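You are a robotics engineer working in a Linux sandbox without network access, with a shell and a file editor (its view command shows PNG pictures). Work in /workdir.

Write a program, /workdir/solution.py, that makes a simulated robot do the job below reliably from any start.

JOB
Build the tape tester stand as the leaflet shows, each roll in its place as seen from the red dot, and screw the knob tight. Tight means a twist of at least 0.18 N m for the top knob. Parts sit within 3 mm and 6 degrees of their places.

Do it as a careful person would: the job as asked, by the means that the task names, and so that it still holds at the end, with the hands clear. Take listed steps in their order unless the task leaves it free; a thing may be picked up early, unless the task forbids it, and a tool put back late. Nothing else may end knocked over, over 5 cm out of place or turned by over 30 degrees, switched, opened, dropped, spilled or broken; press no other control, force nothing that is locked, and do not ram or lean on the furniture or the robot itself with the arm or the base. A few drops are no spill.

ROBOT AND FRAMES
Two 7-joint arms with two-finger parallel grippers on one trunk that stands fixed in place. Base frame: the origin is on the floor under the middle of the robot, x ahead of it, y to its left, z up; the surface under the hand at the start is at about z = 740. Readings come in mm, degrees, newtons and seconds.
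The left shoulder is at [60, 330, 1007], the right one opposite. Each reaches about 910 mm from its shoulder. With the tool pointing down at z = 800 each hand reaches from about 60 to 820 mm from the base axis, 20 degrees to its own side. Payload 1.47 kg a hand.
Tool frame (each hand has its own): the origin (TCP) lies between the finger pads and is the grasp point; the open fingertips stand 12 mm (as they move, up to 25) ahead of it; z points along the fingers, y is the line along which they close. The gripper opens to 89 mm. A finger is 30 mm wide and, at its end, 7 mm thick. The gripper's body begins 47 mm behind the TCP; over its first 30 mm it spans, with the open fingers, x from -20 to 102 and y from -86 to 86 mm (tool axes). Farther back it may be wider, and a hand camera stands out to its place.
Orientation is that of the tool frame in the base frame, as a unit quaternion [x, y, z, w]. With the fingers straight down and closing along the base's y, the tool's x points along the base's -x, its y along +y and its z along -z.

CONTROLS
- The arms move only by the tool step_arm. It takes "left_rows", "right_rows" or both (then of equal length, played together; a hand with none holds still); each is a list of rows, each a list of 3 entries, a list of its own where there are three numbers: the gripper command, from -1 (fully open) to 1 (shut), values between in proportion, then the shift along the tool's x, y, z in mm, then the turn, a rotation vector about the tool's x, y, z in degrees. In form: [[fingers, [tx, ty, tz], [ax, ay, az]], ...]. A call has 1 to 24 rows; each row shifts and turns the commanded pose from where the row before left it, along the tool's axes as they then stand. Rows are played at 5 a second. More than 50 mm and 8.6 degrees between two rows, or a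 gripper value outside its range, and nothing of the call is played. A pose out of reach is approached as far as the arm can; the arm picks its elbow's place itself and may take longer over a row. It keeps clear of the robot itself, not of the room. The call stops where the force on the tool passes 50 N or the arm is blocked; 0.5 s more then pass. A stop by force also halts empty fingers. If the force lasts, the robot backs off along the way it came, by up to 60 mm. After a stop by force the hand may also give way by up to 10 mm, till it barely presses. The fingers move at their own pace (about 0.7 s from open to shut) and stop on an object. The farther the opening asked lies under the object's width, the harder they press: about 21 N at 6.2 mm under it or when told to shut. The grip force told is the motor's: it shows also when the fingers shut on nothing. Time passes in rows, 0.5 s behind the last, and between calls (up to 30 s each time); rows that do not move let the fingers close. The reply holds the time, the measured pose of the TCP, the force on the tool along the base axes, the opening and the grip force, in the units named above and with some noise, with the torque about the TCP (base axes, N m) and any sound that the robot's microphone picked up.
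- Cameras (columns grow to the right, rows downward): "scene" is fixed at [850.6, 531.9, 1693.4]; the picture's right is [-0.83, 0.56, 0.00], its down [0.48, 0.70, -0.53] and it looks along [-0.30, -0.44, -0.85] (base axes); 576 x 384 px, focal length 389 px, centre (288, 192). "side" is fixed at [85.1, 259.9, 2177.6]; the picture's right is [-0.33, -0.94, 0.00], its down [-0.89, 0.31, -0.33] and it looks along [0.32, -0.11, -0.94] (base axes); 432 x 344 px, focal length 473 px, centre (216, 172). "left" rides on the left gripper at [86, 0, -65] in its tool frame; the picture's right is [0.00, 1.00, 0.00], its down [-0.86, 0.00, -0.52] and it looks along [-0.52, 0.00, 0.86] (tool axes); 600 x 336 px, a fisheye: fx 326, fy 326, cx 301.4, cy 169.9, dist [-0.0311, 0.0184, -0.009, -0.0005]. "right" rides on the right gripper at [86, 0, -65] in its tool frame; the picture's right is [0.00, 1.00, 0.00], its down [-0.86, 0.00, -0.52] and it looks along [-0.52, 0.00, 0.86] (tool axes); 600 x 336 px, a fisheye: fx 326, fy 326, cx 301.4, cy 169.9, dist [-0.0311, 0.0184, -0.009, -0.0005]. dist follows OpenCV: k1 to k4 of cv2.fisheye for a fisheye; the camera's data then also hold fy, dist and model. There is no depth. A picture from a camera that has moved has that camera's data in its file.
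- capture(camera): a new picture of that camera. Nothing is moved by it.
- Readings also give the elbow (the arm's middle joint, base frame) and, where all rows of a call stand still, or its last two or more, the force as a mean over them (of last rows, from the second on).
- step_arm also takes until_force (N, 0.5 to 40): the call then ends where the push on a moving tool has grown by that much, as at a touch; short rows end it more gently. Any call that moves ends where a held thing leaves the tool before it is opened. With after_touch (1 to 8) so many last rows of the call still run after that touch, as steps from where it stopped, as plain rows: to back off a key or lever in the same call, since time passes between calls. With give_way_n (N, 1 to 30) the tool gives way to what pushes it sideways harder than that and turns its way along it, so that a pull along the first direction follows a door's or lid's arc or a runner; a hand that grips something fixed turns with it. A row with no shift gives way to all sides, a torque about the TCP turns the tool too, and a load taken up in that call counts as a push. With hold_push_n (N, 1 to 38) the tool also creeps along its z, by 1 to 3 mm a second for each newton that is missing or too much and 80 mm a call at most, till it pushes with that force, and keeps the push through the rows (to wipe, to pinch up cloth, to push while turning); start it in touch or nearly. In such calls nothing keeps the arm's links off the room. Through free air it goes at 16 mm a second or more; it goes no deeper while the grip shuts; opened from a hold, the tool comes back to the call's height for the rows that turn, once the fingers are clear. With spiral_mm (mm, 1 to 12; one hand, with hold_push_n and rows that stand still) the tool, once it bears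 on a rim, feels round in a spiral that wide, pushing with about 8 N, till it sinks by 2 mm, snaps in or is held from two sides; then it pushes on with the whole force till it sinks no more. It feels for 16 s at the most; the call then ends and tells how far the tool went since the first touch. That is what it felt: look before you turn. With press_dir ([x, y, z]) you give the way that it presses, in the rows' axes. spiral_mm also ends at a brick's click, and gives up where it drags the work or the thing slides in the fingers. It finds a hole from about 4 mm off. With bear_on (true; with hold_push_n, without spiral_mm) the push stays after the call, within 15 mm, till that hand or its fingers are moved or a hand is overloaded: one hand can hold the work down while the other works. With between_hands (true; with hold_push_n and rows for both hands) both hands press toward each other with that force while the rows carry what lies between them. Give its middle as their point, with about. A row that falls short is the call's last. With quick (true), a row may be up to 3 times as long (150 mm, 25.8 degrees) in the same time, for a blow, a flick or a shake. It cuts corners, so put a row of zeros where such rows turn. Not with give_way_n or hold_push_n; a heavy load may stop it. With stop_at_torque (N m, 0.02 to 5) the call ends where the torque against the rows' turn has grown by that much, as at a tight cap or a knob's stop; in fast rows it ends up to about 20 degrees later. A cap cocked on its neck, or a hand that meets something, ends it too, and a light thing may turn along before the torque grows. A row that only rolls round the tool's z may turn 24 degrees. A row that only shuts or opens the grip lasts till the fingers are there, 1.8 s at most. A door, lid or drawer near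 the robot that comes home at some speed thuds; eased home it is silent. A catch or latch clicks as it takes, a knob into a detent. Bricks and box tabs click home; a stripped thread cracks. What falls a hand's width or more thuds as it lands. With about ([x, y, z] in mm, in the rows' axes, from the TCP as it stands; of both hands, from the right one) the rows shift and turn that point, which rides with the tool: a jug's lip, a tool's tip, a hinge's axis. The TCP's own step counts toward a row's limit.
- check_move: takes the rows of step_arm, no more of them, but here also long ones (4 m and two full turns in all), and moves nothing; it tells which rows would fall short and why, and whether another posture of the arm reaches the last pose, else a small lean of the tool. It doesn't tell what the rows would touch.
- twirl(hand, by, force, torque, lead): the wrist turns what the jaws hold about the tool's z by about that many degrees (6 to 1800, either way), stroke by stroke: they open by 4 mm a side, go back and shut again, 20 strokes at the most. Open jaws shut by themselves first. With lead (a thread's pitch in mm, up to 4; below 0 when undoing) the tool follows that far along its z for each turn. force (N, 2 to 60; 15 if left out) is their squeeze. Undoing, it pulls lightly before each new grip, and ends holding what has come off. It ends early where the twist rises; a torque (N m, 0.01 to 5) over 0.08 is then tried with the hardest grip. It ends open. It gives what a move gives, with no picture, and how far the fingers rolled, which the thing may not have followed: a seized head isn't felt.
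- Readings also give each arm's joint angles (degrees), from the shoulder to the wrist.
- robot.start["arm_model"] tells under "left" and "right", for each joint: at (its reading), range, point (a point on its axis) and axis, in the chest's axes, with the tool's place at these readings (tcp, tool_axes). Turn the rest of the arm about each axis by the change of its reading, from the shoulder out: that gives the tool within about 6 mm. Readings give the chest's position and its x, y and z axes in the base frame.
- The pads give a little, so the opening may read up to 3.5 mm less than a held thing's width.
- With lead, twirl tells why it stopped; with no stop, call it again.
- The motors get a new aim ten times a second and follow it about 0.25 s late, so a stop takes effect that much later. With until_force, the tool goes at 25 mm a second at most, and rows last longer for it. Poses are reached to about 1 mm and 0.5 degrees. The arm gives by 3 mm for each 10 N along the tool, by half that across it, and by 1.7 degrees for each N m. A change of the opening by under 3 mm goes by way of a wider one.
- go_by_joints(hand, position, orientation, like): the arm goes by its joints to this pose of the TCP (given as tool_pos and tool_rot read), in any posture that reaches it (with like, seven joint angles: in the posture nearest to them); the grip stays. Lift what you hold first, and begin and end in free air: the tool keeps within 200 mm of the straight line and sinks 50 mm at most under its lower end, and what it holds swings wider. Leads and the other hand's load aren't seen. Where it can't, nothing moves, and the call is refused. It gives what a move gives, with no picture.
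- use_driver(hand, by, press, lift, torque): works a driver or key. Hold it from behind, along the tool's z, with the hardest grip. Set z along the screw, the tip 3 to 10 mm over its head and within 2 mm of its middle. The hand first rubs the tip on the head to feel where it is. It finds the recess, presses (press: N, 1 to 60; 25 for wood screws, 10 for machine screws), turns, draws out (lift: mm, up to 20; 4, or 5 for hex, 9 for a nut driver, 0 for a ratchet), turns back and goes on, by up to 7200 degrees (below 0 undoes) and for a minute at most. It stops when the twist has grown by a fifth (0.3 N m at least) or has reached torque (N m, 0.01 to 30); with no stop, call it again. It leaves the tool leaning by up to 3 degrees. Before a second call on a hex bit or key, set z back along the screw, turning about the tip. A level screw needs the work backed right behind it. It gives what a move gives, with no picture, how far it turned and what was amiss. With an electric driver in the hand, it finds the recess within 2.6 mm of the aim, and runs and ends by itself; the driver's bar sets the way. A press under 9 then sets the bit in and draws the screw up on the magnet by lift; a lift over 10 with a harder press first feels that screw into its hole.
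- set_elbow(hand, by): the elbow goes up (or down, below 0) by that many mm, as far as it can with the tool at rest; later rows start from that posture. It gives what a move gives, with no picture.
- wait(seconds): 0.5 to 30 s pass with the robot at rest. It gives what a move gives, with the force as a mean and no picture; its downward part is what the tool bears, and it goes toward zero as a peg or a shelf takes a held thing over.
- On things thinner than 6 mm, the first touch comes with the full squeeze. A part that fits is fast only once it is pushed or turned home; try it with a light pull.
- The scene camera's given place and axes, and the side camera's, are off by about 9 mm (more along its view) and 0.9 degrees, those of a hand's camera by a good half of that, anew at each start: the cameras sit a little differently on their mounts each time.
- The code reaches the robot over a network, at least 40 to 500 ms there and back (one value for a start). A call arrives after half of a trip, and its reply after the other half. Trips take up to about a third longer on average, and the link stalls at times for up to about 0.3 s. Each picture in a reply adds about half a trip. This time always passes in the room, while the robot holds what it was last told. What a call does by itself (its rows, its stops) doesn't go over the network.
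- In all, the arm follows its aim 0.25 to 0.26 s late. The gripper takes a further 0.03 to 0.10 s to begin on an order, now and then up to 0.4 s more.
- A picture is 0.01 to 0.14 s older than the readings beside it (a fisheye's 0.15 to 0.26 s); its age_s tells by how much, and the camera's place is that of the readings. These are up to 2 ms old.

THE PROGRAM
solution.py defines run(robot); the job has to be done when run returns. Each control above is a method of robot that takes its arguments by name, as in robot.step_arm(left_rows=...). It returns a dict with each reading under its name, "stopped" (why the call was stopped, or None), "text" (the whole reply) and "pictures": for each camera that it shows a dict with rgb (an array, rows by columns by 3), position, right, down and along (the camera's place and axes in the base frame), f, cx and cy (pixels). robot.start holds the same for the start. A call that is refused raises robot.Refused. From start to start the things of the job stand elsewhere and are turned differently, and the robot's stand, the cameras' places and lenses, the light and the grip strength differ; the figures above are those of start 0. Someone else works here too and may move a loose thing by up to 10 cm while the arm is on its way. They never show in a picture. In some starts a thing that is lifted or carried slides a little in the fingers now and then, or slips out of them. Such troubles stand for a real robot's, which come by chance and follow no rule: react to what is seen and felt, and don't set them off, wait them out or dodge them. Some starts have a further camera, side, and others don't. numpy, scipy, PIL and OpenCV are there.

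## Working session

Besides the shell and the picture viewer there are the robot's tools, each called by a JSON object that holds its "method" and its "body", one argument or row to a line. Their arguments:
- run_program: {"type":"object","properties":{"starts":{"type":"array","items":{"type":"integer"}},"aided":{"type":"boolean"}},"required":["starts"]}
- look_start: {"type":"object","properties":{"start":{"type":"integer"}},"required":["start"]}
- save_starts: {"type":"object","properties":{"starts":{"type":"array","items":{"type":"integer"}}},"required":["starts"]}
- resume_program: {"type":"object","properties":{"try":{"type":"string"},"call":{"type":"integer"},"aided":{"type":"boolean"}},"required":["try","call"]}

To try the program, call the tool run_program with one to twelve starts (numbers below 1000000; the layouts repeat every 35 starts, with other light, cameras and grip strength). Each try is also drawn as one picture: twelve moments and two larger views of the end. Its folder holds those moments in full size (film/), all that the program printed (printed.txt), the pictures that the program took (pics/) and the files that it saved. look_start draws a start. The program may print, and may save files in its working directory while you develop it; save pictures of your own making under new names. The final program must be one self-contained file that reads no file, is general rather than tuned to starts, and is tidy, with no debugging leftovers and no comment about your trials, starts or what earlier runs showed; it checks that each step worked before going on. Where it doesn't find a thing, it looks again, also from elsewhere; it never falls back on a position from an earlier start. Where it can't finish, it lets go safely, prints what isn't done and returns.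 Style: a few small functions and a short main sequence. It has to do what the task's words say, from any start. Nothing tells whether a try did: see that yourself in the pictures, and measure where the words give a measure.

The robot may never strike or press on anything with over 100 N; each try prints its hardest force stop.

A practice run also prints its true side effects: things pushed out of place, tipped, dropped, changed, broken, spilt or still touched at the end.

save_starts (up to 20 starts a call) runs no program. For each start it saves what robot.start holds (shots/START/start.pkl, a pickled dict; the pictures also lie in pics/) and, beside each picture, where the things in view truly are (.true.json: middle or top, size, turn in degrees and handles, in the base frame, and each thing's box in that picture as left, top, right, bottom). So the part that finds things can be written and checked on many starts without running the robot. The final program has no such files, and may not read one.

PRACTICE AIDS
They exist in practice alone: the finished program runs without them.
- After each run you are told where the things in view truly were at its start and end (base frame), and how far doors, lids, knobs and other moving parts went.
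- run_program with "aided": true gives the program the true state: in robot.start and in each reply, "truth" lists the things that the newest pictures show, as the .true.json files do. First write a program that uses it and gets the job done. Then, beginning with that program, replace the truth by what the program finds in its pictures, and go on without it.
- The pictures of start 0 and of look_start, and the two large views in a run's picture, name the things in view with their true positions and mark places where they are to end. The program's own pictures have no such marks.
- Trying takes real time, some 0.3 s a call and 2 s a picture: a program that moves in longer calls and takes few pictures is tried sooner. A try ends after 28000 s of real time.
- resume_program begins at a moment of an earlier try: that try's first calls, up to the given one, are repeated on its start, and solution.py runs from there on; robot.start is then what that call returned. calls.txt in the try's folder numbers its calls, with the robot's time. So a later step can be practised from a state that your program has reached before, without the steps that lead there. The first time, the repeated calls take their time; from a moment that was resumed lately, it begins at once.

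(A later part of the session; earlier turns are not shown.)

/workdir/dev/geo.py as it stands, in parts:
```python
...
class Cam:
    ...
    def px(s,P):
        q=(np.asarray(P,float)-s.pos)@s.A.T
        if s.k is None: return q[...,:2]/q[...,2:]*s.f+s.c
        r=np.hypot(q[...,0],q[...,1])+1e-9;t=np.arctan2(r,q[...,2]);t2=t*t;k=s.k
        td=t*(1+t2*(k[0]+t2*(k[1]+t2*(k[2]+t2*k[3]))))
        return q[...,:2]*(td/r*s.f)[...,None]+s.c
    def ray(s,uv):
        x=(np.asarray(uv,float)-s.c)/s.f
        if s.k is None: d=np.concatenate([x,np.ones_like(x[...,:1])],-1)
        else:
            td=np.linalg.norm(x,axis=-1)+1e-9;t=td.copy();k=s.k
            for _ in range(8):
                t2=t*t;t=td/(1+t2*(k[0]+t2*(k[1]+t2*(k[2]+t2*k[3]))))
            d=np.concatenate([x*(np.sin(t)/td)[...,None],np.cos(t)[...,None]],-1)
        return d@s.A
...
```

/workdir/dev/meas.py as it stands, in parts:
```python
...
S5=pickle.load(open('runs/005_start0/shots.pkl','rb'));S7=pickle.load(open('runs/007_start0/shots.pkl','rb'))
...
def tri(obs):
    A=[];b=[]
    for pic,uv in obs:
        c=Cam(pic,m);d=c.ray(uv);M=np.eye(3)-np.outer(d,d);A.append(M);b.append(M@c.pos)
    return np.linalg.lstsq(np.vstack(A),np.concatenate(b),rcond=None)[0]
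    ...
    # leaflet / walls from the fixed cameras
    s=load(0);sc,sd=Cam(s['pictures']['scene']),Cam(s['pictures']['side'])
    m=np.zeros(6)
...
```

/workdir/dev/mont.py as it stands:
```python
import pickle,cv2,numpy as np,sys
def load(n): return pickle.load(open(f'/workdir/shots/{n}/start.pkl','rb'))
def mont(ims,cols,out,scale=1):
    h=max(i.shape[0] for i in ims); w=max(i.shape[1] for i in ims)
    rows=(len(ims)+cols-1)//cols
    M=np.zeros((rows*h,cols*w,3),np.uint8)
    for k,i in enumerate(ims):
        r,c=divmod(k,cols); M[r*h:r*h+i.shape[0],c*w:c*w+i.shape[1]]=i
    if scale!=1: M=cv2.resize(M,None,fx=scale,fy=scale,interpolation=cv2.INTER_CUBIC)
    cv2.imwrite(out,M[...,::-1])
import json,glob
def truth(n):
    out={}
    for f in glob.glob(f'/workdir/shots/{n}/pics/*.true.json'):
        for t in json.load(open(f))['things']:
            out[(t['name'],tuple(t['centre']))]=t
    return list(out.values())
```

View /workdir/view/a.png

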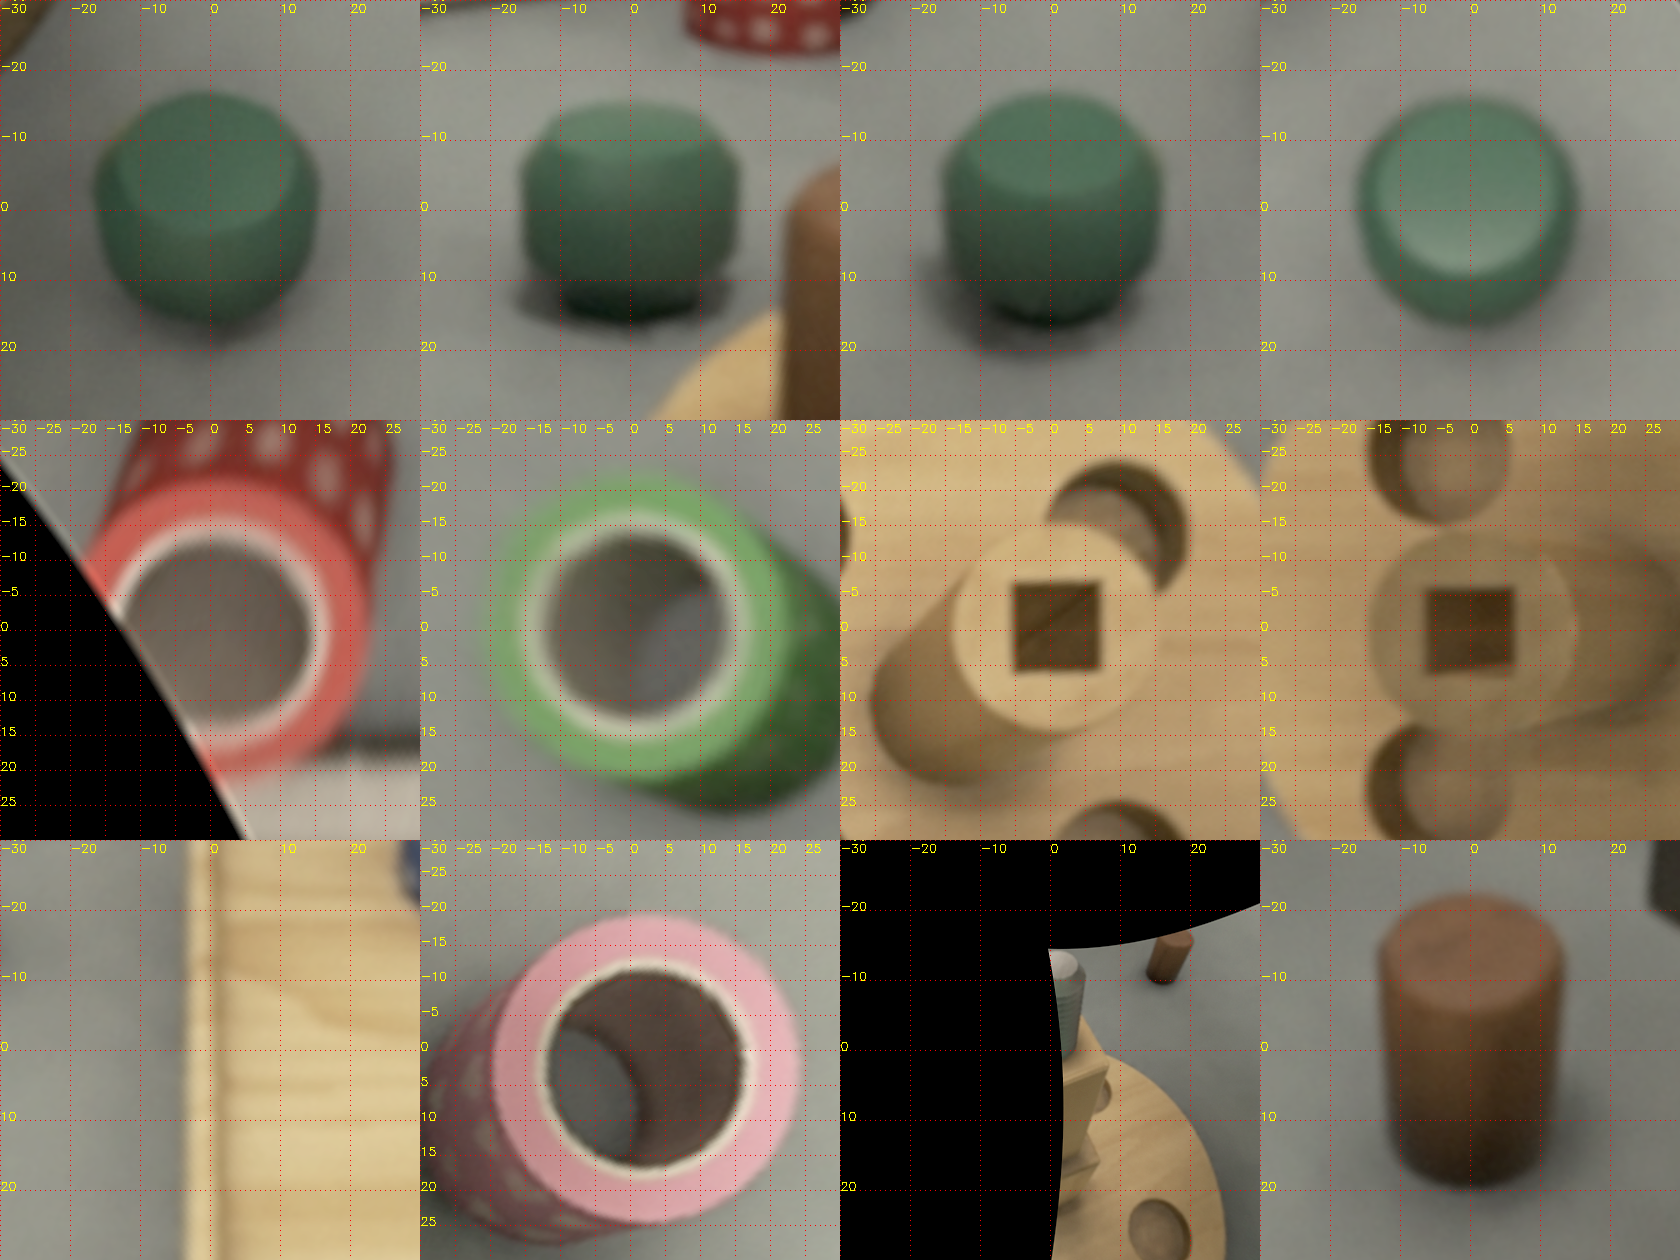

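```bash
cd /workdir
sed -i 's/d=c.ray(uv);M=/d=c.ray(uv);d=d\/np.linalg.norm(d);M=/' dev/meas.py; python3 dev/meas.py | tail -9 | head -5
python3 - <<'E'
import sys; sys.path.insert(0,'dev')
from mont import *
from geo import *
from meas import tri,S5,S7
ims=[]
for i in range(35):
    s=load(i)
    x,y=np.meshgrid(np.arange(1100,200,-3.),np.arange(-150,-800,-3.),indexing='ij')
    P=np.stack([x,y,0*x+740],-1)
    best=None
    for c in('scene','side'):
        uv=Cam(s['pictures'][c]).px(P).astype('f4');im=cv2.remap(s['pictures'][c]['rgb'],uv[...,0],uv[...,1],cv2.INTER_LINEAR)
        sc=(im.sum(2)>0).mean()+(.1 if c=='scene' else 0)
        if best is None or sc>best[0]:best=(sc,im)
    im=best[1]
    for v in range(-200,-800,-100): im[::6,int((-150-v)/3)]=(255,0,0)
    for v in (900,1000): im[int((1100-v)/3),::6]=(255,0,0)
    cv2.putText(im,str(i),(2,14),0,.5,(255,255,0));ims.append(im)
mont(ims,9,'view/a.png')
E
```

```text
TL [958.09 255.86 977.67] [990.62 169.45 740.  ]
TR [ 952.89 -172.35  983.28] [ 985.52 -409.43  740.  ]
BL [805.27 257.79 712.92] [804.35 270.14 740.  ]
BR [ 799.82 -172.51  714.95] [ 799.2  -150.57  740.  ]
corner [1000.64 -579.01  706.25] [ 994.57 -539.34  740.  ]
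```

View /workdir/view/a.png

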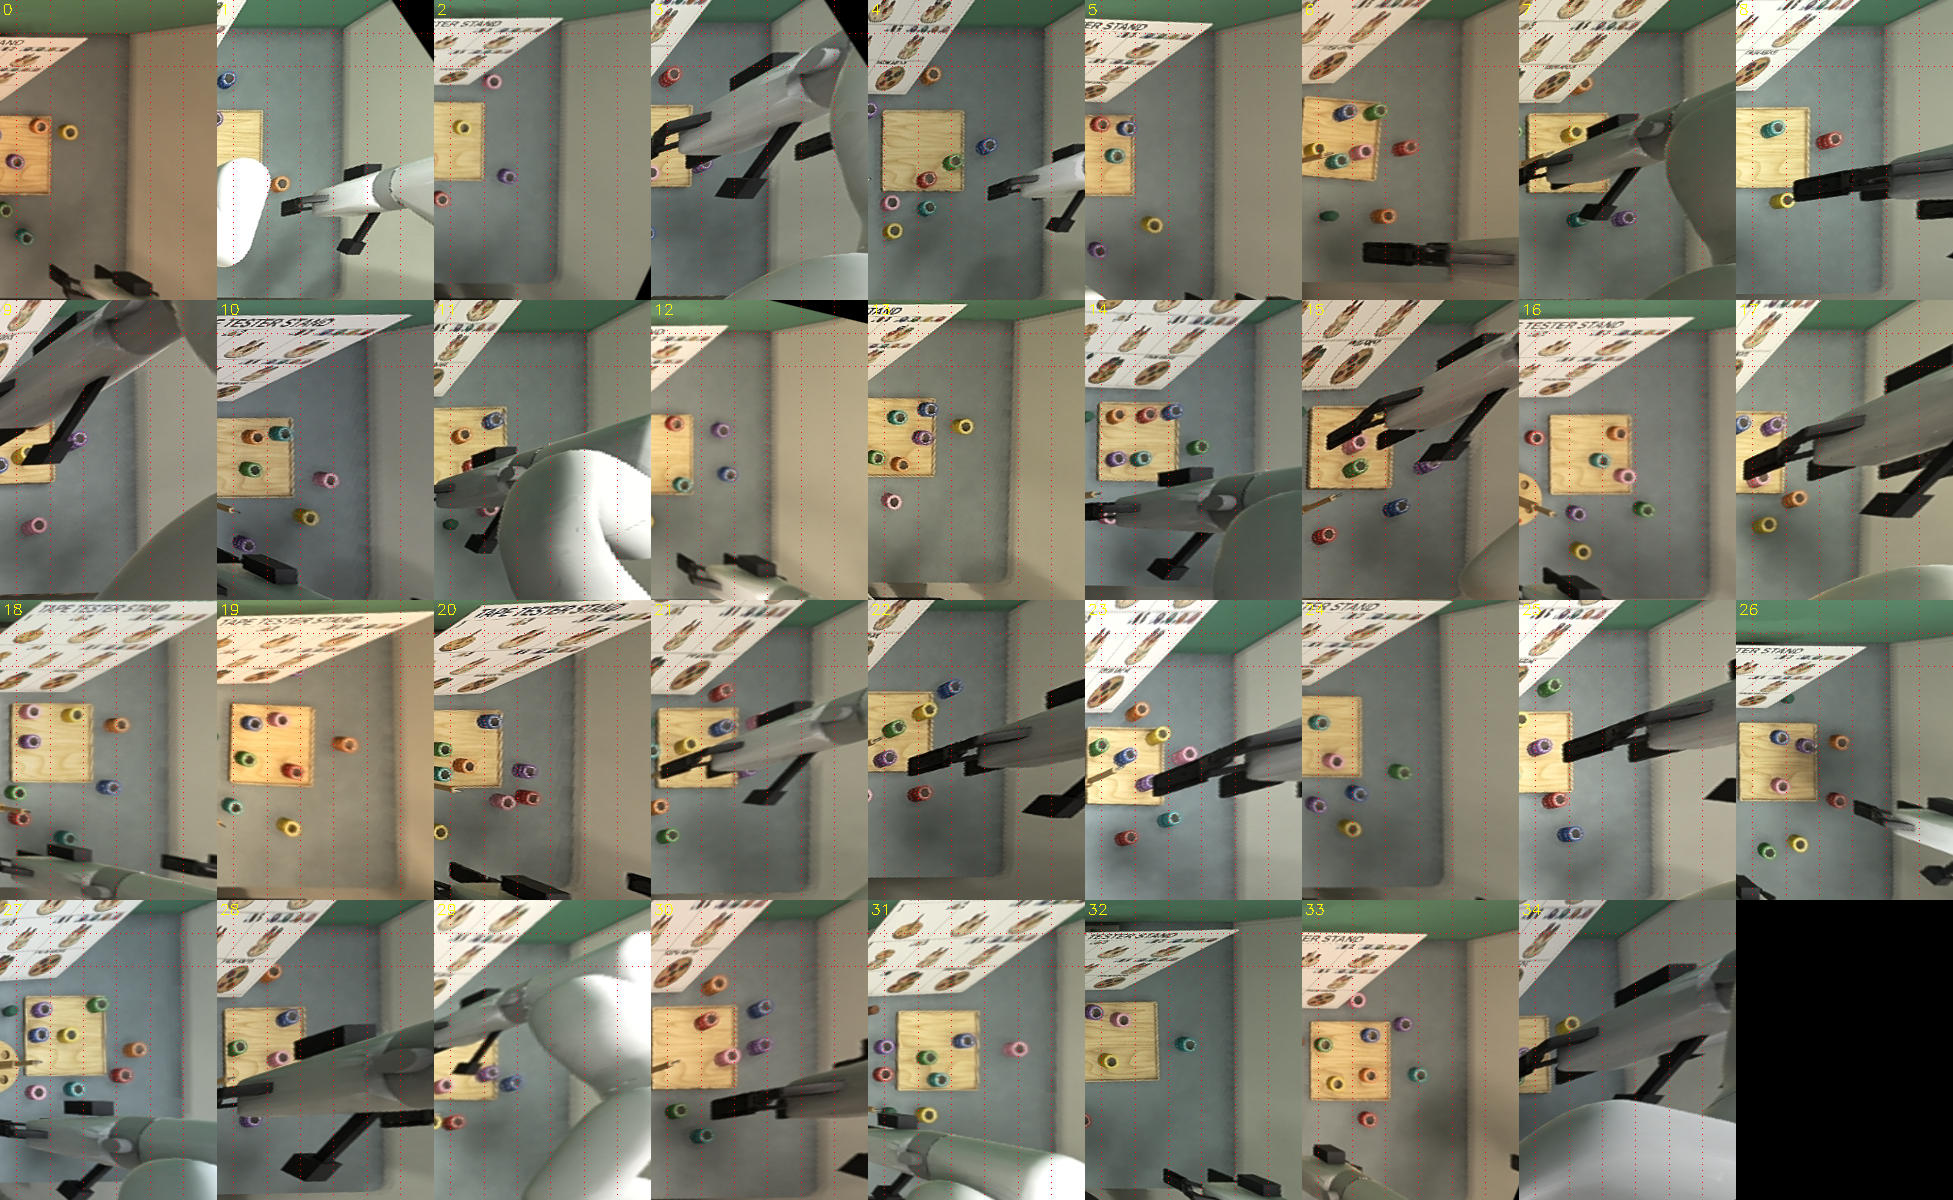

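```bash
cd /workdir; mkdir -p src; cat > src/10_head.py <<'E'
"""Build the tape tester stand: pegs, rolls, shelf, pegs, rolls, knob.

Lengths are in mm and angles in degrees, in the base frame. A hand's pose is
[x, y, z, yaw, lean]: the TCP, the direction of the hand's camera side, and how
far the fingers point toward that side. The fingers always close level.
"""
from dataclasses import dataclass, field

import cv2
import numpy as np
from scipy.ndimage import gaussian_filter1d, map_coordinates
from scipy.optimize import least_squares, linear_sum_assignment
from scipy.spatial.transform import Rotation

TABLE = 740.0
UP = np.array([0.0, 0.0, 1.0])
SIGN = {"left": 1, "right": -1}


class Trouble(Exception):
    """A step did not work out."""


# ---------------------------------------------------------------- geometry

def wrap(angle):
    return (angle + 180.0) % 360.0 - 180.0


def heading(angle):
    a = np.radians(angle)
    return np.stack([np.cos(a), np.sin(a), np.zeros_like(a)], -1)


def bearing(v):
    return np.degrees(np.arctan2(v[..., 1], v[..., 0]))


def norm(v):
    return np.linalg.norm(v, axis=-1)


def unit(v):
    return v / (norm(v)[..., None] + 1e-9)


def dot(a, b):
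    return (a * b).sum(-1)


def circle(centre, radius, count):
    return centre + radius * heading(np.arange(count) * 360.0 / count)


def tool_axes(pose):
    """The tool's x, y and z as the columns of a matrix, for one pose or many."""
    side, lean = heading(pose[..., 3]), np.radians(pose[..., 4:5])
    x = side * np.cos(lean) + UP * np.sin(lean)
    z = side * np.sin(lean) - UP * np.cos(lean)
    return np.stack([x, np.cross(z, x), z], -1)


def shoulder(side):
    return np.array([60.0, 330.0 * SIGN[side], 1007.0])


def posture(side, pose):
    """Joint angles with the elbow straight up, and whether they are comfortable."""
    upper, fore = 297.7, 351.2
    axes = tool_axes(pose)
    x, z = axes[..., 0], axes[..., 2]
    flange = pose[..., :3] - 247.0 * z - shoulder(side)
    forearm = unit(flange * [1, 1, 0])
    for _ in range(5):
        offset = unit(forearm - dot(forearm, z)[..., None] * z)
        wrist = flange - 76.0 * offset
        span, out = norm(wrist), norm(wrist[..., :2])
        rise = np.arctan2(wrist[..., 2], out)
        bend = [np.arccos(np.clip((a * a + span ** 2 - b * b) / (2 * a * span), -1, 1))
                for a, b in ((upper, fore), (fore, upper))]
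        pitch = rise - bend[1] - np.radians(12.75)
        level = unit(wrist * [1, 1, 0])
        forearm = level * np.cos(pitch)[..., None] + UP * np.sin(pitch)[..., None]
    across = np.cross(UP, level)
    j2 = 79.84 - np.degrees(rise + bend[0])
    j5 = np.degrees(np.arctan2(-dot(z, across), dot(z, np.cross(across, forearm))))
    j6 = np.degrees(np.arccos(np.clip(dot(forearm, z), -1, 1)))
    j7 = np.degrees(np.arctan2(dot(np.cross(x, offset), z), dot(x, offset)))
    s = SIGN[side]
    joints = np.stack([-s * bearing(wrist), j2, 0 * j2, 90 - j2 - np.degrees(pitch), s * j5, j6, s * j7], -1)
    elbow_y = -330 + upper * np.cos(rise + bend[0]) * level[..., 1]
    easy = (span < 640) & (out > 190) & (j6 > 18) & (j6 < 150) & (abs(j7) < 166)
    return joints, easy & ((side == "left") | (elbow_y > -385) | (wrist[..., 1] < elbow_y + 330))
E
cat > dev/test_ik.py <<'E'
import sys;sys.path.insert(0,'dev')
from mont import load
exec(open('src/10_head.py').read())
M=load(0)['arm_model']
def fk(side,q):
    m=M[side];p=np.array(m['tcp']);A=np.array(m['tool_axes']).T
    for k in range(6,-1,-1):
        R=Rotation.from_rotvec(np.array(m['axis'][k])*np.radians(q[k]-m['at'][k])).as_matrix();o=np.array(m['point'][k])
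        p=o+R@(p-o);A=R@A
    return p+[0,0,1007],A
rng=np.random.default_rng(0)
for side in SIGN:
    P=rng.uniform([330,-300,770,-180,-25],[900,300,1100,180,55],(3000,5));J,ok=posture(side,P);e=[]
    for p,j in zip(P[ok],J[ok]):
        t,A=fk(side,j);e.append((norm(t-p[:3]),np.degrees(Rotation.from_matrix(A.T@tool_axes(p)).magnitude())))
    print(side,ok.mean(),np.percentile(e,[50,95,100],axis=0).round(2).tolist(),J[ok].min(0).round(),J[ok].max(0).round())
E
python3 dev/test_ik.py
```

```text
left 0.43566666666666665 [[0.25, 0.01], [0.95, 0.7], [140.47, 135.37]] [ -13.  -40.    0.   42. -140.   18. -166.] [ 77.  69.   0. 170. 132. 134. 165.]
right 0.452 [[0.19, 0.01], [0.71, 0.49], [11.31, 8.54]] [ -13.  -42.    0.   42. -118.   18. -166.] [ 80.  69.   0. 165. 147. 132. 166.]
```

```bash
cd /workdir; python3 - <<'E'
s=open('src/10_head.py').read()
a=s.index("    elbow_y = -330")
s=s[:a]+'''    elbow_y = upper * np.cos(rise + bend[0]) * level[..., 1]
    off_wall = (side == "left") | (elbow_y > np.minimum(-55, wrist[..., 1]))
    return joints, off_wall & (span < 640) & (out > 190) & (abs(j5) < 80) & (j6 > 22) & (abs(j7) < 166)
'''
s=s.replace("for _ in range(5):","for _ in range(8):")
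open('src/10_head.py','w').write(s)
E
python3 dev/test_ik.py
cat > dev/collect1.py <<'E'
import pickle
def run(robot):
    OUT=[]
    def goto(side,pose):
        pose=np.array(pose,float);J,ok=posture(side,pose)
        r=robot.go_by_joints(hand=side,position=pose[:3].tolist(),orientation=Rotation.from_matrix(tool_axes(pose)).as_quat().tolist(),like=J.tolist())
        print(side,pose.round(),ok,(np.array(r[side+'_joint angles'])-J).round(),r['time_s'],r['stopped']);return r
    def shot(side,tag):
        r=robot.wait(seconds=0.5);c=robot.capture(camera=side)
        OUT.append(dict(tag=tag,side=side,pic=c['pictures'][side],r={k:v for k,v in r.items() if k not in('pictures','text')},truth=c['truth']))
    goto('right',[500,-250,1110,0,10]);goto('left',[500,280,1110,0,10]);shot('right','survey');shot('left','survey')
    goto('right',[730,-250,1100,0,25]);goto('left',[730,280,1100,0,25]);shot('right','survey');shot('left','survey')
    PARK={'left':[350,600,1100,0,0],'right':[380,-330,1150,0,0]}
    goto('right',PARK['right'])
    F=np.array([t['centre'] for t in OUT[-1]['truth'] if 'foot' in t['name']][0])*[1,1,0]
    for side in SIGN:
        az=bearing(F-shoulder(side))
        for psi,lean,z,back in ((-70,0,960,0),(0,20,940,10),(70,0,960,0),(160,-15,940,-40),(160,-10,870,110)):
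            goto(side,[*(F+back*heading(az+psi)*(1 if back>100 else -1))[:2],z,az+psi,lean]) if z>900 else None
            if z<900:
                p=(F+back*heading(az+psi))[:2];goto(side,[*p,960,az+psi,lean]);goto(side,[*p,z,az+psi,lean])
            shot(side,'cal')
        goto(side,[*p,1000,az+psi,lean]);goto(side,PARK[side])
    pickle.dump(OUT,open('shots.pkl','wb'))
E
cat src/10_head.py dev/collect1.py > solution.py
```

```text
left 0.41933333333333334 [[0.24, 0.0], [0.32, 0.01], [140.67, 135.39]] [ -13.  -40.    0.   42.  -78.   22. -166.] [ 77.  69.   0. 170.  80. 134. 165.]
right 0.438 [[0.18, 0.0], [0.23, 0.01], [1.3, 0.97]] [ -13.  -42.    0.   42.  -79.   22. -166.] [ 80.  69.   0. 165.  77. 132. 166.]
```

{"method": "run_program", "body": {
  "starts": [1,2,6,12],
  "aided": true
}}

```text
start 1: the program ran to its end; ended at 68 s after 49 calls; force stops 0; side effects: none; picture: runs/008_start1/film.png
truly, at the start (base frame, mm): tester stand foot middle [504.0, 101.0, 817.0], turned 10.0 degrees; wooden peg middle [395.0, 281.0, 759.0], turned 174.0 degrees; red tester roll middle [346.0, -186.0, 750.0], turned 29.0 degrees; wooden peg middle [661.0, 432.0, 763.0], turned -124.0 degrees; yellow tester roll middle [759.0, 99.0, 750.0], turned 108.0 degrees; wooden peg middle [592.0, 311.0, 759.0], turned 43.0 degrees; green tester roll middle [555.0, 237.0, 750.0], turned -157.0 degrees; wooden peg middle [891.0, 440.0, 759.0], turned -72.0 degrees; blue tester roll middle [839.0, -145.0, 750.0], turned -59.0 degrees; round shelf middle [695.0, 229.0, 765.0], turned -91.0 degrees; wooden peg middle [459.0, 379.0, 759.0], turned -172.0 degrees; pink tester roll middle [624.0, -52.0, 754.0], turned -16.0 degrees; wooden peg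 middle [595.0, 543.0, 759.0], turned 20.0 degrees; orange tester roll middle [533.0, -304.0, 750.0], turned -110.0 degrees; wooden peg middle [696.0, 120.0, 759.0], turned 98.0 degrees; teal tester roll middle [560.0, -61.0, 754.0], turned -90.0 degrees
truly, at the end (base frame, mm): tester stand foot middle [504.0, 101.0, 817.0], turned 10.0 degrees; wooden peg middle [395.0, 281.0, 759.0], turned 174.0 degrees; red tester roll middle [346.0, -186.0, 750.0], turned 29.0 degrees; wooden peg middle [661.0, 432.0, 763.0], turned -124.0 degrees; yellow tester roll middle [759.0, 99.0, 750.0], turned 108.0 degrees; wooden peg middle [592.0, 311.0, 759.0], turned 43.0 degrees; green tester roll middle [555.0, 237.0, 750.0], turned -157.0 degrees; wooden peg middle [891.0, 440.0, 759.0], turned -72.0 degrees; blue tester roll middle [839.0, -145.0, 750.0], turned -59.0 degrees; round shelf middle [695.0, 229.0, 765.0], turned -91.0 degrees; wooden peg middle [459.0, 379.0, 759.0], turned -172.0 degrees; pink tester roll middle [624.0, -52.0, 754.0], turned -16.0 degrees; wooden peg middle [595.0, 543.0, 759.0], turned 20.0 degrees; orange tester roll middle [533.0, -304.0, 750.0], turned -110.0 degrees; wooden peg middle [696.0, 120.0, 759.0], turned 98.0 degrees; teal tester roll middle [560.0, -61.0, 754.0], turned -90.0 degrees
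right [ 500. -250. 1110.    0.   10.] True [-3.  0.  2. -0.  1.  0. -0.] 3.8 None
left [ 500.  280. 1110.    0.   10.] True [ 1. -0. -1.  0. -0.  0.  0.] 7.7 None
right [ 730. -250. 1100.    0.   25.] True [-1. -0.  1.  0. -1. -0.  0.] 12.6 None
left [ 730.  280. 1100.    0.   25.] True [ 2.  0. -2. -1.  1.  1. -0.] 14.1 None
right [ 380. -330. 1150.    0.    0.] True [ 0.  0. -0. -0. -0. -0.  0.] 19.3 None
left [504. 101. 960. -97.   0.] True [-3. -0.  3.  0. -1. -0.  1.] 21.6 None
left [495. 106. 940. -27.  20.] True [-4. -0.  4.  0.  1. -0. -1.] 25.1 None
left [504. 101. 960.  43.   0.] True [-5. -0.  5.  0. -1. -0.  0.] 28.6 None
left [477. 130. 940. 133. -15.] True [-5.  0.  4. -0.  1.  0. -1.] 32.4 None
left [429. 182. 960. 133. -10.] True [ 1. -0. -1.  0. -0. -0.  0.] 34.7 None
left [429. 182. 870. 133. -10.] True [ 0.  0.  0.  0.  0. -0. -0.] 35.9 None
left [ 429.  182. 1000.  133.  -10.] True [-1. -0.  1.  0.  1. -0. -0.] 38.5 None
left [ 350.  600. 1100.    0.    0.] True [ 1.  0. -1. -0. -0.  0.  0.] 43.1 None
right [504. 101. 960. -26.   0.] True [-1.  0.  1. -0. -1.  0.  0.] 46.0 None
right [497.  94. 940.  44.  20.] True [-2. -0.  2.  0. -1. -0.  0.] 50.3 None
right [504. 101. 960. 114.   0.] True [-1. -0.  2.  0. -1. -0.  0.] 53.8 None
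right [468.  85. 940. 204. -15.] True [-3.  0.  3.  0. -1.  0.  1.] 57.6 None
right [404.  56. 960. 204. -10.] True [-5. -0.  5.  0. -0. -0.  0.] 59.9 None
right [404.  56. 870. 204. -10.] True [-1.  0.  1.  0. -0. -0. -0.] 61.0 None
right [ 404.   56. 1000.  204.  -10.] True [-2. -0.  2. -0. -0.  0.  0.] 63.7 None
right [ 380. -330. 1150.    0.    0.] True [ 0. -0. -0.  0.  0. -0.  0.] 67.5 None

start 2: the program ran to its end; ended at 67 s after 49 calls; force stops 0; side effects: none; picture: runs/008_start2/film.png
truly, at the start (base frame, mm): tester stand foot middle [609.0, 55.0, 817.0], turned -90.0 degrees; wooden peg middle [469.0, 208.0, 759.0], turned -5.0 degrees; red tester roll middle [510.0, -173.0, 750.0], turned -92.0 degrees; wooden peg middle [400.0, 334.0, 759.0], turned -87.0 degrees; yellow tester roll middle [726.0, -232.0, 754.0], turned -37.0 degrees; wooden peg middle [879.0, 402.0, 759.0], turned 23.0 degrees; green tester roll middle [549.0, 177.0, 750.0], turned 144.0 degrees; wooden peg middle [435.0, 265.0, 759.0], turned 149.0 degrees; blue tester roll middle [520.0, -72.0, 750.0], turned 157.0 degrees; round shelf middle [759.0, 164.0, 765.0], turned -89.0 degrees; wooden peg middle [515.0, 380.0, 759.0], turned 37.0 degrees; pink tester roll middle [864.0, -323.0, 750.0], turned -6.0 degrees; wooden peg middle [497.0, 94.0, 759.0], turned -22.0 degrees; orange tester roll middle [632.0, -131.0, 754.0], turned 19.0 degrees; wooden peg middle [771.0, 397.0, 763.0], turned -49.0 degrees; teal tester roll middle [774.0, -19.0, 750.0], turned 11.0 degrees
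truly, at the end (base frame, mm): tester stand foot middle [609.0, 55.0, 817.0], turned -90.0 degrees; wooden peg middle [469.0, 208.0, 759.0], turned -5.0 degrees; red tester roll middle [510.0, -173.0, 750.0], turned -92.0 degrees; wooden peg middle [400.0, 334.0, 759.0], turned -87.0 degrees; yellow tester roll middle [726.0, -232.0, 754.0], turned -37.0 degrees; wooden peg middle [879.0, 402.0, 759.0], turned 23.0 degrees; green tester roll middle [549.0, 177.0, 750.0], turned 144.0 degrees; wooden peg middle [435.0, 265.0, 759.0], turned 149.0 degrees; blue tester roll middle [520.0, -72.0, 750.0], turned 157.0 degrees; round shelf middle [759.0, 164.0, 765.0], turned -89.0 degrees; wooden peg middle [515.0, 380.0, 759.0], turned 37.0 degrees; pink tester roll middle [864.0, -323.0, 750.0], turned -6.0 degrees; wooden peg middle [497.0, 94.0, 759.0], turned -22.0 degrees; orange tester roll middle [632.0, -131.0, 754.0], turned 19.0 degrees; wooden peg middle [771.0, 397.0, 763.0], turned -49.0 degrees; teal tester roll middle [774.0, -19.0, 750.0], turned 11.0 degrees
right [ 500. -250. 1110.    0.   10.] True [ 3.  0. -2.  0. -1. -0.  1.] 3.8 None
left [ 500.  280. 1110.    0.   10.] True [ 1.  0. -0. -0. -0.  0.  0.] 7.7 None
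right [ 730. -250. 1100.    0.   25.] True [ 0.  0. -0. -0. -0.  0. -0.] 11.9 None
left [ 730.  280. 1100.    0.   25.] True [ 1. -0. -2. -0.  1. -0. -0.] 14.1 None
right [ 380. -330. 1150.    0.    0.] True [ 0. -0.  0.  0.  0. -0.  0.] 18.8 None
left [609.  55. 960. -97.   0.] True [ 0.  0. -0. -0.  0.  0.  0.] 21.8 None
left [600.  59. 940. -27.  20.] True [ 1.  0. -1. -0.  0.  0.  0.] 25.4 None
left [609.  55. 960.  43.   0.] True [ 0.  0. -1. -0.  0.  0. -0.] 28.9 None
left [582.  84. 940. 133. -15.] True [ 1.  0. -1. -0.  0. -0. -0.] 32.7 None
left [533. 135. 960. 133. -10.] True [ 3. -0. -3.  0.  0. -0. -0.] 35.2 None
left [533. 135. 870. 133. -10.] True [ 2.  0. -2. -0.  1.  0. -0.] 36.3 None
left [ 533.  135. 1000.  133.  -10.] True [ 2. -0. -2.  0. -0. -0.  0.] 39.1 None
left [ 350.  600. 1100.    0.    0.] True [ 0.  0. -0. -0.  0.  0. -0.] 43.7 None
right [609.  55. 960. -35.   0.] True [-0. -0.  1.  0. -0. -0.  0.] 45.9 None
right [601.  49. 940.  35.  20.] True [-1. -0.  1.  0. -0.  0.  0.] 49.5 None
right [609.  55. 960. 105.   0.] True [-2. -0.  3.  0. -2. -0.  1.] 53.0 None
right [570.  45. 940. 195. -15.] True [-2.  0.  2. -0. -1.  0.  1.] 56.8 None
right [503.  26. 960. 195. -10.] True [-4. -0.  5.  0. -2. -0.  1.] 59.2 None
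right [503.  26. 870. 195. -10.] True [-4.  0.  5. -0. -3.  0.  2.] 60.3 None
right [ 503.   26. 1000.  195.  -10.] True [-3. -0.  3.  0. -1. -0.  1.] 62.8 None
right [ 380. -330. 1150.    0.    0.] True [ 0. -0.  0.  0.  0. -0.  0.] 66.6 None

start 6: the program ran to its end; ended at 68 s after 49 calls; force stops 0; side effects: none; picture: runs/008_start6/film.png
truly, at the start (base frame, mm): tester stand foot middle [586.0, -27.0, 817.0], turned -91.0 degrees; wooden peg middle [624.0, 391.0, 759.0], turned -137.0 degrees; red tester roll middle [655.0, -457.0, 750.0], turned -2.0 degrees; wooden peg middle [604.0, 94.0, 759.0], turned -95.0 degrees; yellow tester roll middle [648.0, -181.0, 754.0], turned 171.0 degrees; wooden peg middle [682.0, 351.0, 759.0], turned -33.0 degrees; green tester roll middle [760.0, -360.0, 754.0], turned -94.0 degrees; wooden peg middle [705.0, -31.0, 759.0], turned 141.0 degrees; blue tester roll middle [757.0, -267.0, 754.0], turned -104.0 degrees; round shelf middle [755.0, 88.0, 765.0], turned -90.0 degrees; wooden peg middle [769.0, 232.0, 763.0], turned 101.0 degrees; pink tester roll middle [641.0, -319.0, 754.0], turned -179.0 degrees; wooden peg middle [506.0, 317.0, 759.0], turned -160.0 degrees; orange tester roll middle [451.0, -396.0, 750.0], turned 141.0 degrees; wooden peg middle [904.0, 223.0, 759.0], turned 156.0 degrees; teal tester roll middle [613.0, -247.0, 754.0], turned 103.0 degrees
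truly, at the end (base frame, mm): tester stand foot middle [586.0, -27.0, 817.0], turned -91.0 degrees; wooden peg middle [624.0, 391.0, 759.0], turned -137.0 degrees; red tester roll middle [655.0, -457.0, 750.0], turned -2.0 degrees; wooden peg middle [604.0, 94.0, 759.0], turned -95.0 degrees; yellow tester roll middle [648.0, -181.0, 754.0], turned 171.0 degrees; wooden peg middle [682.0, 351.0, 759.0], turned -33.0 degrees; green tester roll middle [760.0, -360.0, 754.0], turned -94.0 degrees; wooden peg middle [705.0, -31.0, 759.0], turned 141.0 degrees; blue tester roll middle [757.0, -267.0, 754.0], turned -104.0 degrees; round shelf middle [755.0, 88.0, 765.0], turned -90.0 degrees; wooden peg middle [769.0, 232.0, 763.0], turned 101.0 degrees; pink tester roll middle [641.0, -319.0, 754.0], turned -179.0 degrees; wooden peg middle [506.0, 317.0, 759.0], turned -160.0 degrees; orange tester roll middle [451.0, -396.0, 750.0], turned 141.0 degrees; wooden peg middle [904.0, 223.0, 759.0], turned 156.0 degrees; teal tester roll middle [613.0, -247.0, 754.0], turned 103.0 degrees
right [ 500. -250. 1110.    0.   10.] True [-1.  0.  0. -0.  0.  0. -0.] 3.8 None
left [ 500.  280. 1110.    0.   10.] True [-0. -0. -0.  0.  0. -0. -0.] 7.5 None
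right [ 730. -250. 1100.    0.   25.] True [ 1.  1. -1. -1.  0.  1. -0.] 11.9 None
left [ 730.  280. 1100.    0.   25.] True [ 1.  0. -1. -0.  0.  0. -0.] 13.4 None
right [ 380. -330. 1150.    0.    0.] True [ 0. -0. -0.  0.  0. -0.  0.] 18.2 None
left [ 586.  -27.  960. -104.    0.] True [-1. -0.  2.  0. -1. -0.  1.] 20.5 None
left [578. -21. 940. -34.  20.] True [ 0. -0. -0.  0.  0. -0. -0.] 24.1 None
left [586. -27. 960.  36.   0.] True [ 0.  0. -0. -0.  0.  0. -0.] 27.8 None
left [563.   5. 940. 126. -15.] True [ 1. -0. -1. -0.  0.  0.  0.] 31.6 None
left [522.  62. 960. 126. -10.] True [ 2. -0. -2.  0.  0. -0. -0.] 34.9 None
left [522.  62. 870. 126. -10.] True [ 2. -0. -2.  0.  1. -0. -1.] 36.8 None
left [ 522.   62. 1000.  126.  -10.] True [ 2. -0. -2.  0.  0. -0. -0.] 39.6 None
left [ 350.  600. 1100.    0.    0.] True [ 1. -0. -1.  0.  0. -0.  0.] 44.2 None
right [586. -27. 960. -40.   0.] True [-1.  0.  1. -0. -0.  0.  0.] 46.6 None
right [577. -32. 940.  30.  20.] True [-2.  0.  2.  0. -1. -0.  0.] 50.3 None
right [586. -27. 960. 100.   0.] True [-1.  0.  1. -0. -0.  0.  0.] 53.9 None
right [547. -34. 940. 190. -15.] True [-5. -0.  5.  0. -1. -0.  1.] 57.8 None
right [478. -46. 960. 190. -10.] True [-7. -0.  7.  1. -0. -1.  0.] 60.2 None
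right [478. -46. 870. 190. -10.] True [-0. -0.  0.  0.  0. -0. -0.] 61.4 None
right [ 478.  -46. 1000.  190.  -10.] True [-2. -0.  2.  0.  0. -0. -0.] 64.0 None
right [ 380. -330. 1150.    0.    0.] True [-0. -0.  0.  0.  0. -0. -0.] 67.8 None

start 12: the program ran to its end; ended at 72 s after 49 calls; force stops 0; side effects: none; picture: runs/008_start12/film.png
truly, at the start (base frame, mm): tester stand foot middle [469.0, 187.0, 817.0], turned -126.0 degrees; wooden peg middle [653.0, 523.0, 759.0], turned 146.0 degrees; red tester roll middle [725.0, -195.0, 754.0], turned 46.0 degrees; wooden peg middle [375.0, 373.0, 759.0], turned -117.0 degrees; yellow tester roll middle [440.0, -107.0, 750.0], turned 80.0 degrees; wooden peg middle [680.0, 89.0, 759.0], turned 26.0 degrees; green tester roll middle [703.0, -79.0, 754.0], turned 82.0 degrees; wooden peg middle [578.0, 404.0, 763.0], turned -162.0 degrees; blue tester roll middle [575.0, -355.0, 750.0], turned 43.0 degrees; round shelf middle [697.0, 226.0, 765.0], turned -82.0 degrees; wooden peg middle [500.0, 550.0, 759.0], turned 62.0 degrees; pink tester roll middle [458.0, 25.0, 750.0], turned 66.0 degrees; wooden peg middle [632.0, 425.0, 763.0], turned -56.0 degrees; orange tester roll middle [534.0, 34.0, 750.0], turned -14.0 degrees; wooden peg middle [555.0, 542.0, 759.0], turned 32.0 degrees; teal tester roll middle [546.0, -217.0, 754.0], turned -93.0 degrees
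truly, at the end (base frame, mm): tester stand foot middle [469.0, 187.0, 817.0], turned -126.0 degrees; wooden peg middle [653.0, 523.0, 759.0], turned 146.0 degrees; red tester roll middle [725.0, -195.0, 754.0], turned 46.0 degrees; wooden peg middle [375.0, 373.0, 759.0], turned -117.0 degrees; yellow tester roll middle [440.0, -107.0, 750.0], turned 80.0 degrees; wooden peg middle [680.0, 89.0, 759.0], turned 26.0 degrees; green tester roll middle [703.0, -79.0, 754.0], turned 82.0 degrees; wooden peg middle [578.0, 404.0, 763.0], turned -162.0 degrees; blue tester roll middle [575.0, -355.0, 750.0], turned 43.0 degrees; round shelf middle [697.0, 226.0, 765.0], turned -82.0 degrees; wooden peg middle [500.0, 550.0, 759.0], turned 62.0 degrees; pink tester roll middle [458.0, 25.0, 750.0], turned 66.0 degrees; wooden peg middle [632.0, 425.0, 763.0], turned -56.0 degrees; orange tester roll middle [534.0, 34.0, 750.0], turned -14.0 degrees; wooden peg middle [555.0, 542.0, 759.0], turned 32.0 degrees; teal tester roll middle [546.0, -217.0, 754.0], turned -93.0 degrees
right [ 500. -250. 1110.    0.   10.] True [-4. -0.  3.  0.  1. -0. -1.] 3.9 None
left [ 500.  280. 1110.    0.   10.] True [ 1.  0. -1. -0. -1.  0.  1.] 7.9 None
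right [ 730. -250. 1100.    0.   25.] True [-2.  0.  2. -0. -1.  0.  0.] 12.5 None
left [ 730.  280. 1100.    0.   25.] True [ 2. -0. -2. -0.  1.  0. -1.] 14.8 None
right [ 380. -330. 1150.    0.    0.] True [ 0. -0.  0.  0. -0. -0.  0.] 19.9 None
left [469. 187. 960. -89.   0.] True [-1.  0.  1. -0.  0.  0. -0.] 23.1 None
left [460. 190. 940. -19.  20.] True [-0.  0.  0. -0.  0. -0. -0.] 26.9 None
left [469. 187. 960.  51.   0.] True [-3.  0.  3. -0.  0. -0.  0.] 30.6 None
left [438. 212. 940. 141. -15.] True [-2.  0.  2. -0.  1. -0. -0.] 34.6 None
left [384. 257. 960. 141. -10.] True [-1. -0.  1.  0.  1. -0. -0.] 37.3 None
left [384. 257. 870. 141. -10.] True [-1.  0.  2. -0.  1.  0. -1.] 38.6 None
left [ 384.  257. 1000.  141.  -10.] True [-2.  0.  1. -0.  1. -0. -1.] 41.5 None
left [ 350.  600. 1100.    0.    0.] True [ 1. -0. -1.  0.  0. -0.  0.] 46.1 None
right [469. 187. 960. -18.   0.] True [-0. -0.  1.  1. -1. -1.  0.] 49.2 None
right [463. 179. 940.  52.  20.] True [-1. -0.  2.  0. -2. -0.  1.] 53.7 None
right [469. 187. 960. 122.   0.] True [-1. -0.  1.  0. -1. -0.  0.] 57.5 None
right [435. 166. 940. 212. -15.] True [-1.  0.  1. -0. -1.  0.  0.] 61.5 None
right [375. 129. 960. 212. -10.] True [-3. -0.  3.  0. -1. -0.  0.] 64.2 None
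right [375. 129. 870. 212. -10.] True [-0.  0.  0. -0.  0. -0.  0.] 65.3 None
right [ 375.  129. 1000.  212.  -10.] True [-2.  0.  2. -0. -0. -0.  0.] 68.1 None
right [ 380. -330. 1150.    0.    0.] True [ 1. -0. -1.  0. -0. -0.  0.] 72.0 None
```

```bash
cd /workdir; ls runs
```

```text
003_start0
004_start0
005_start0
006_start0
007_start0
008_start1
008_start12
008_start2
008_start6
```

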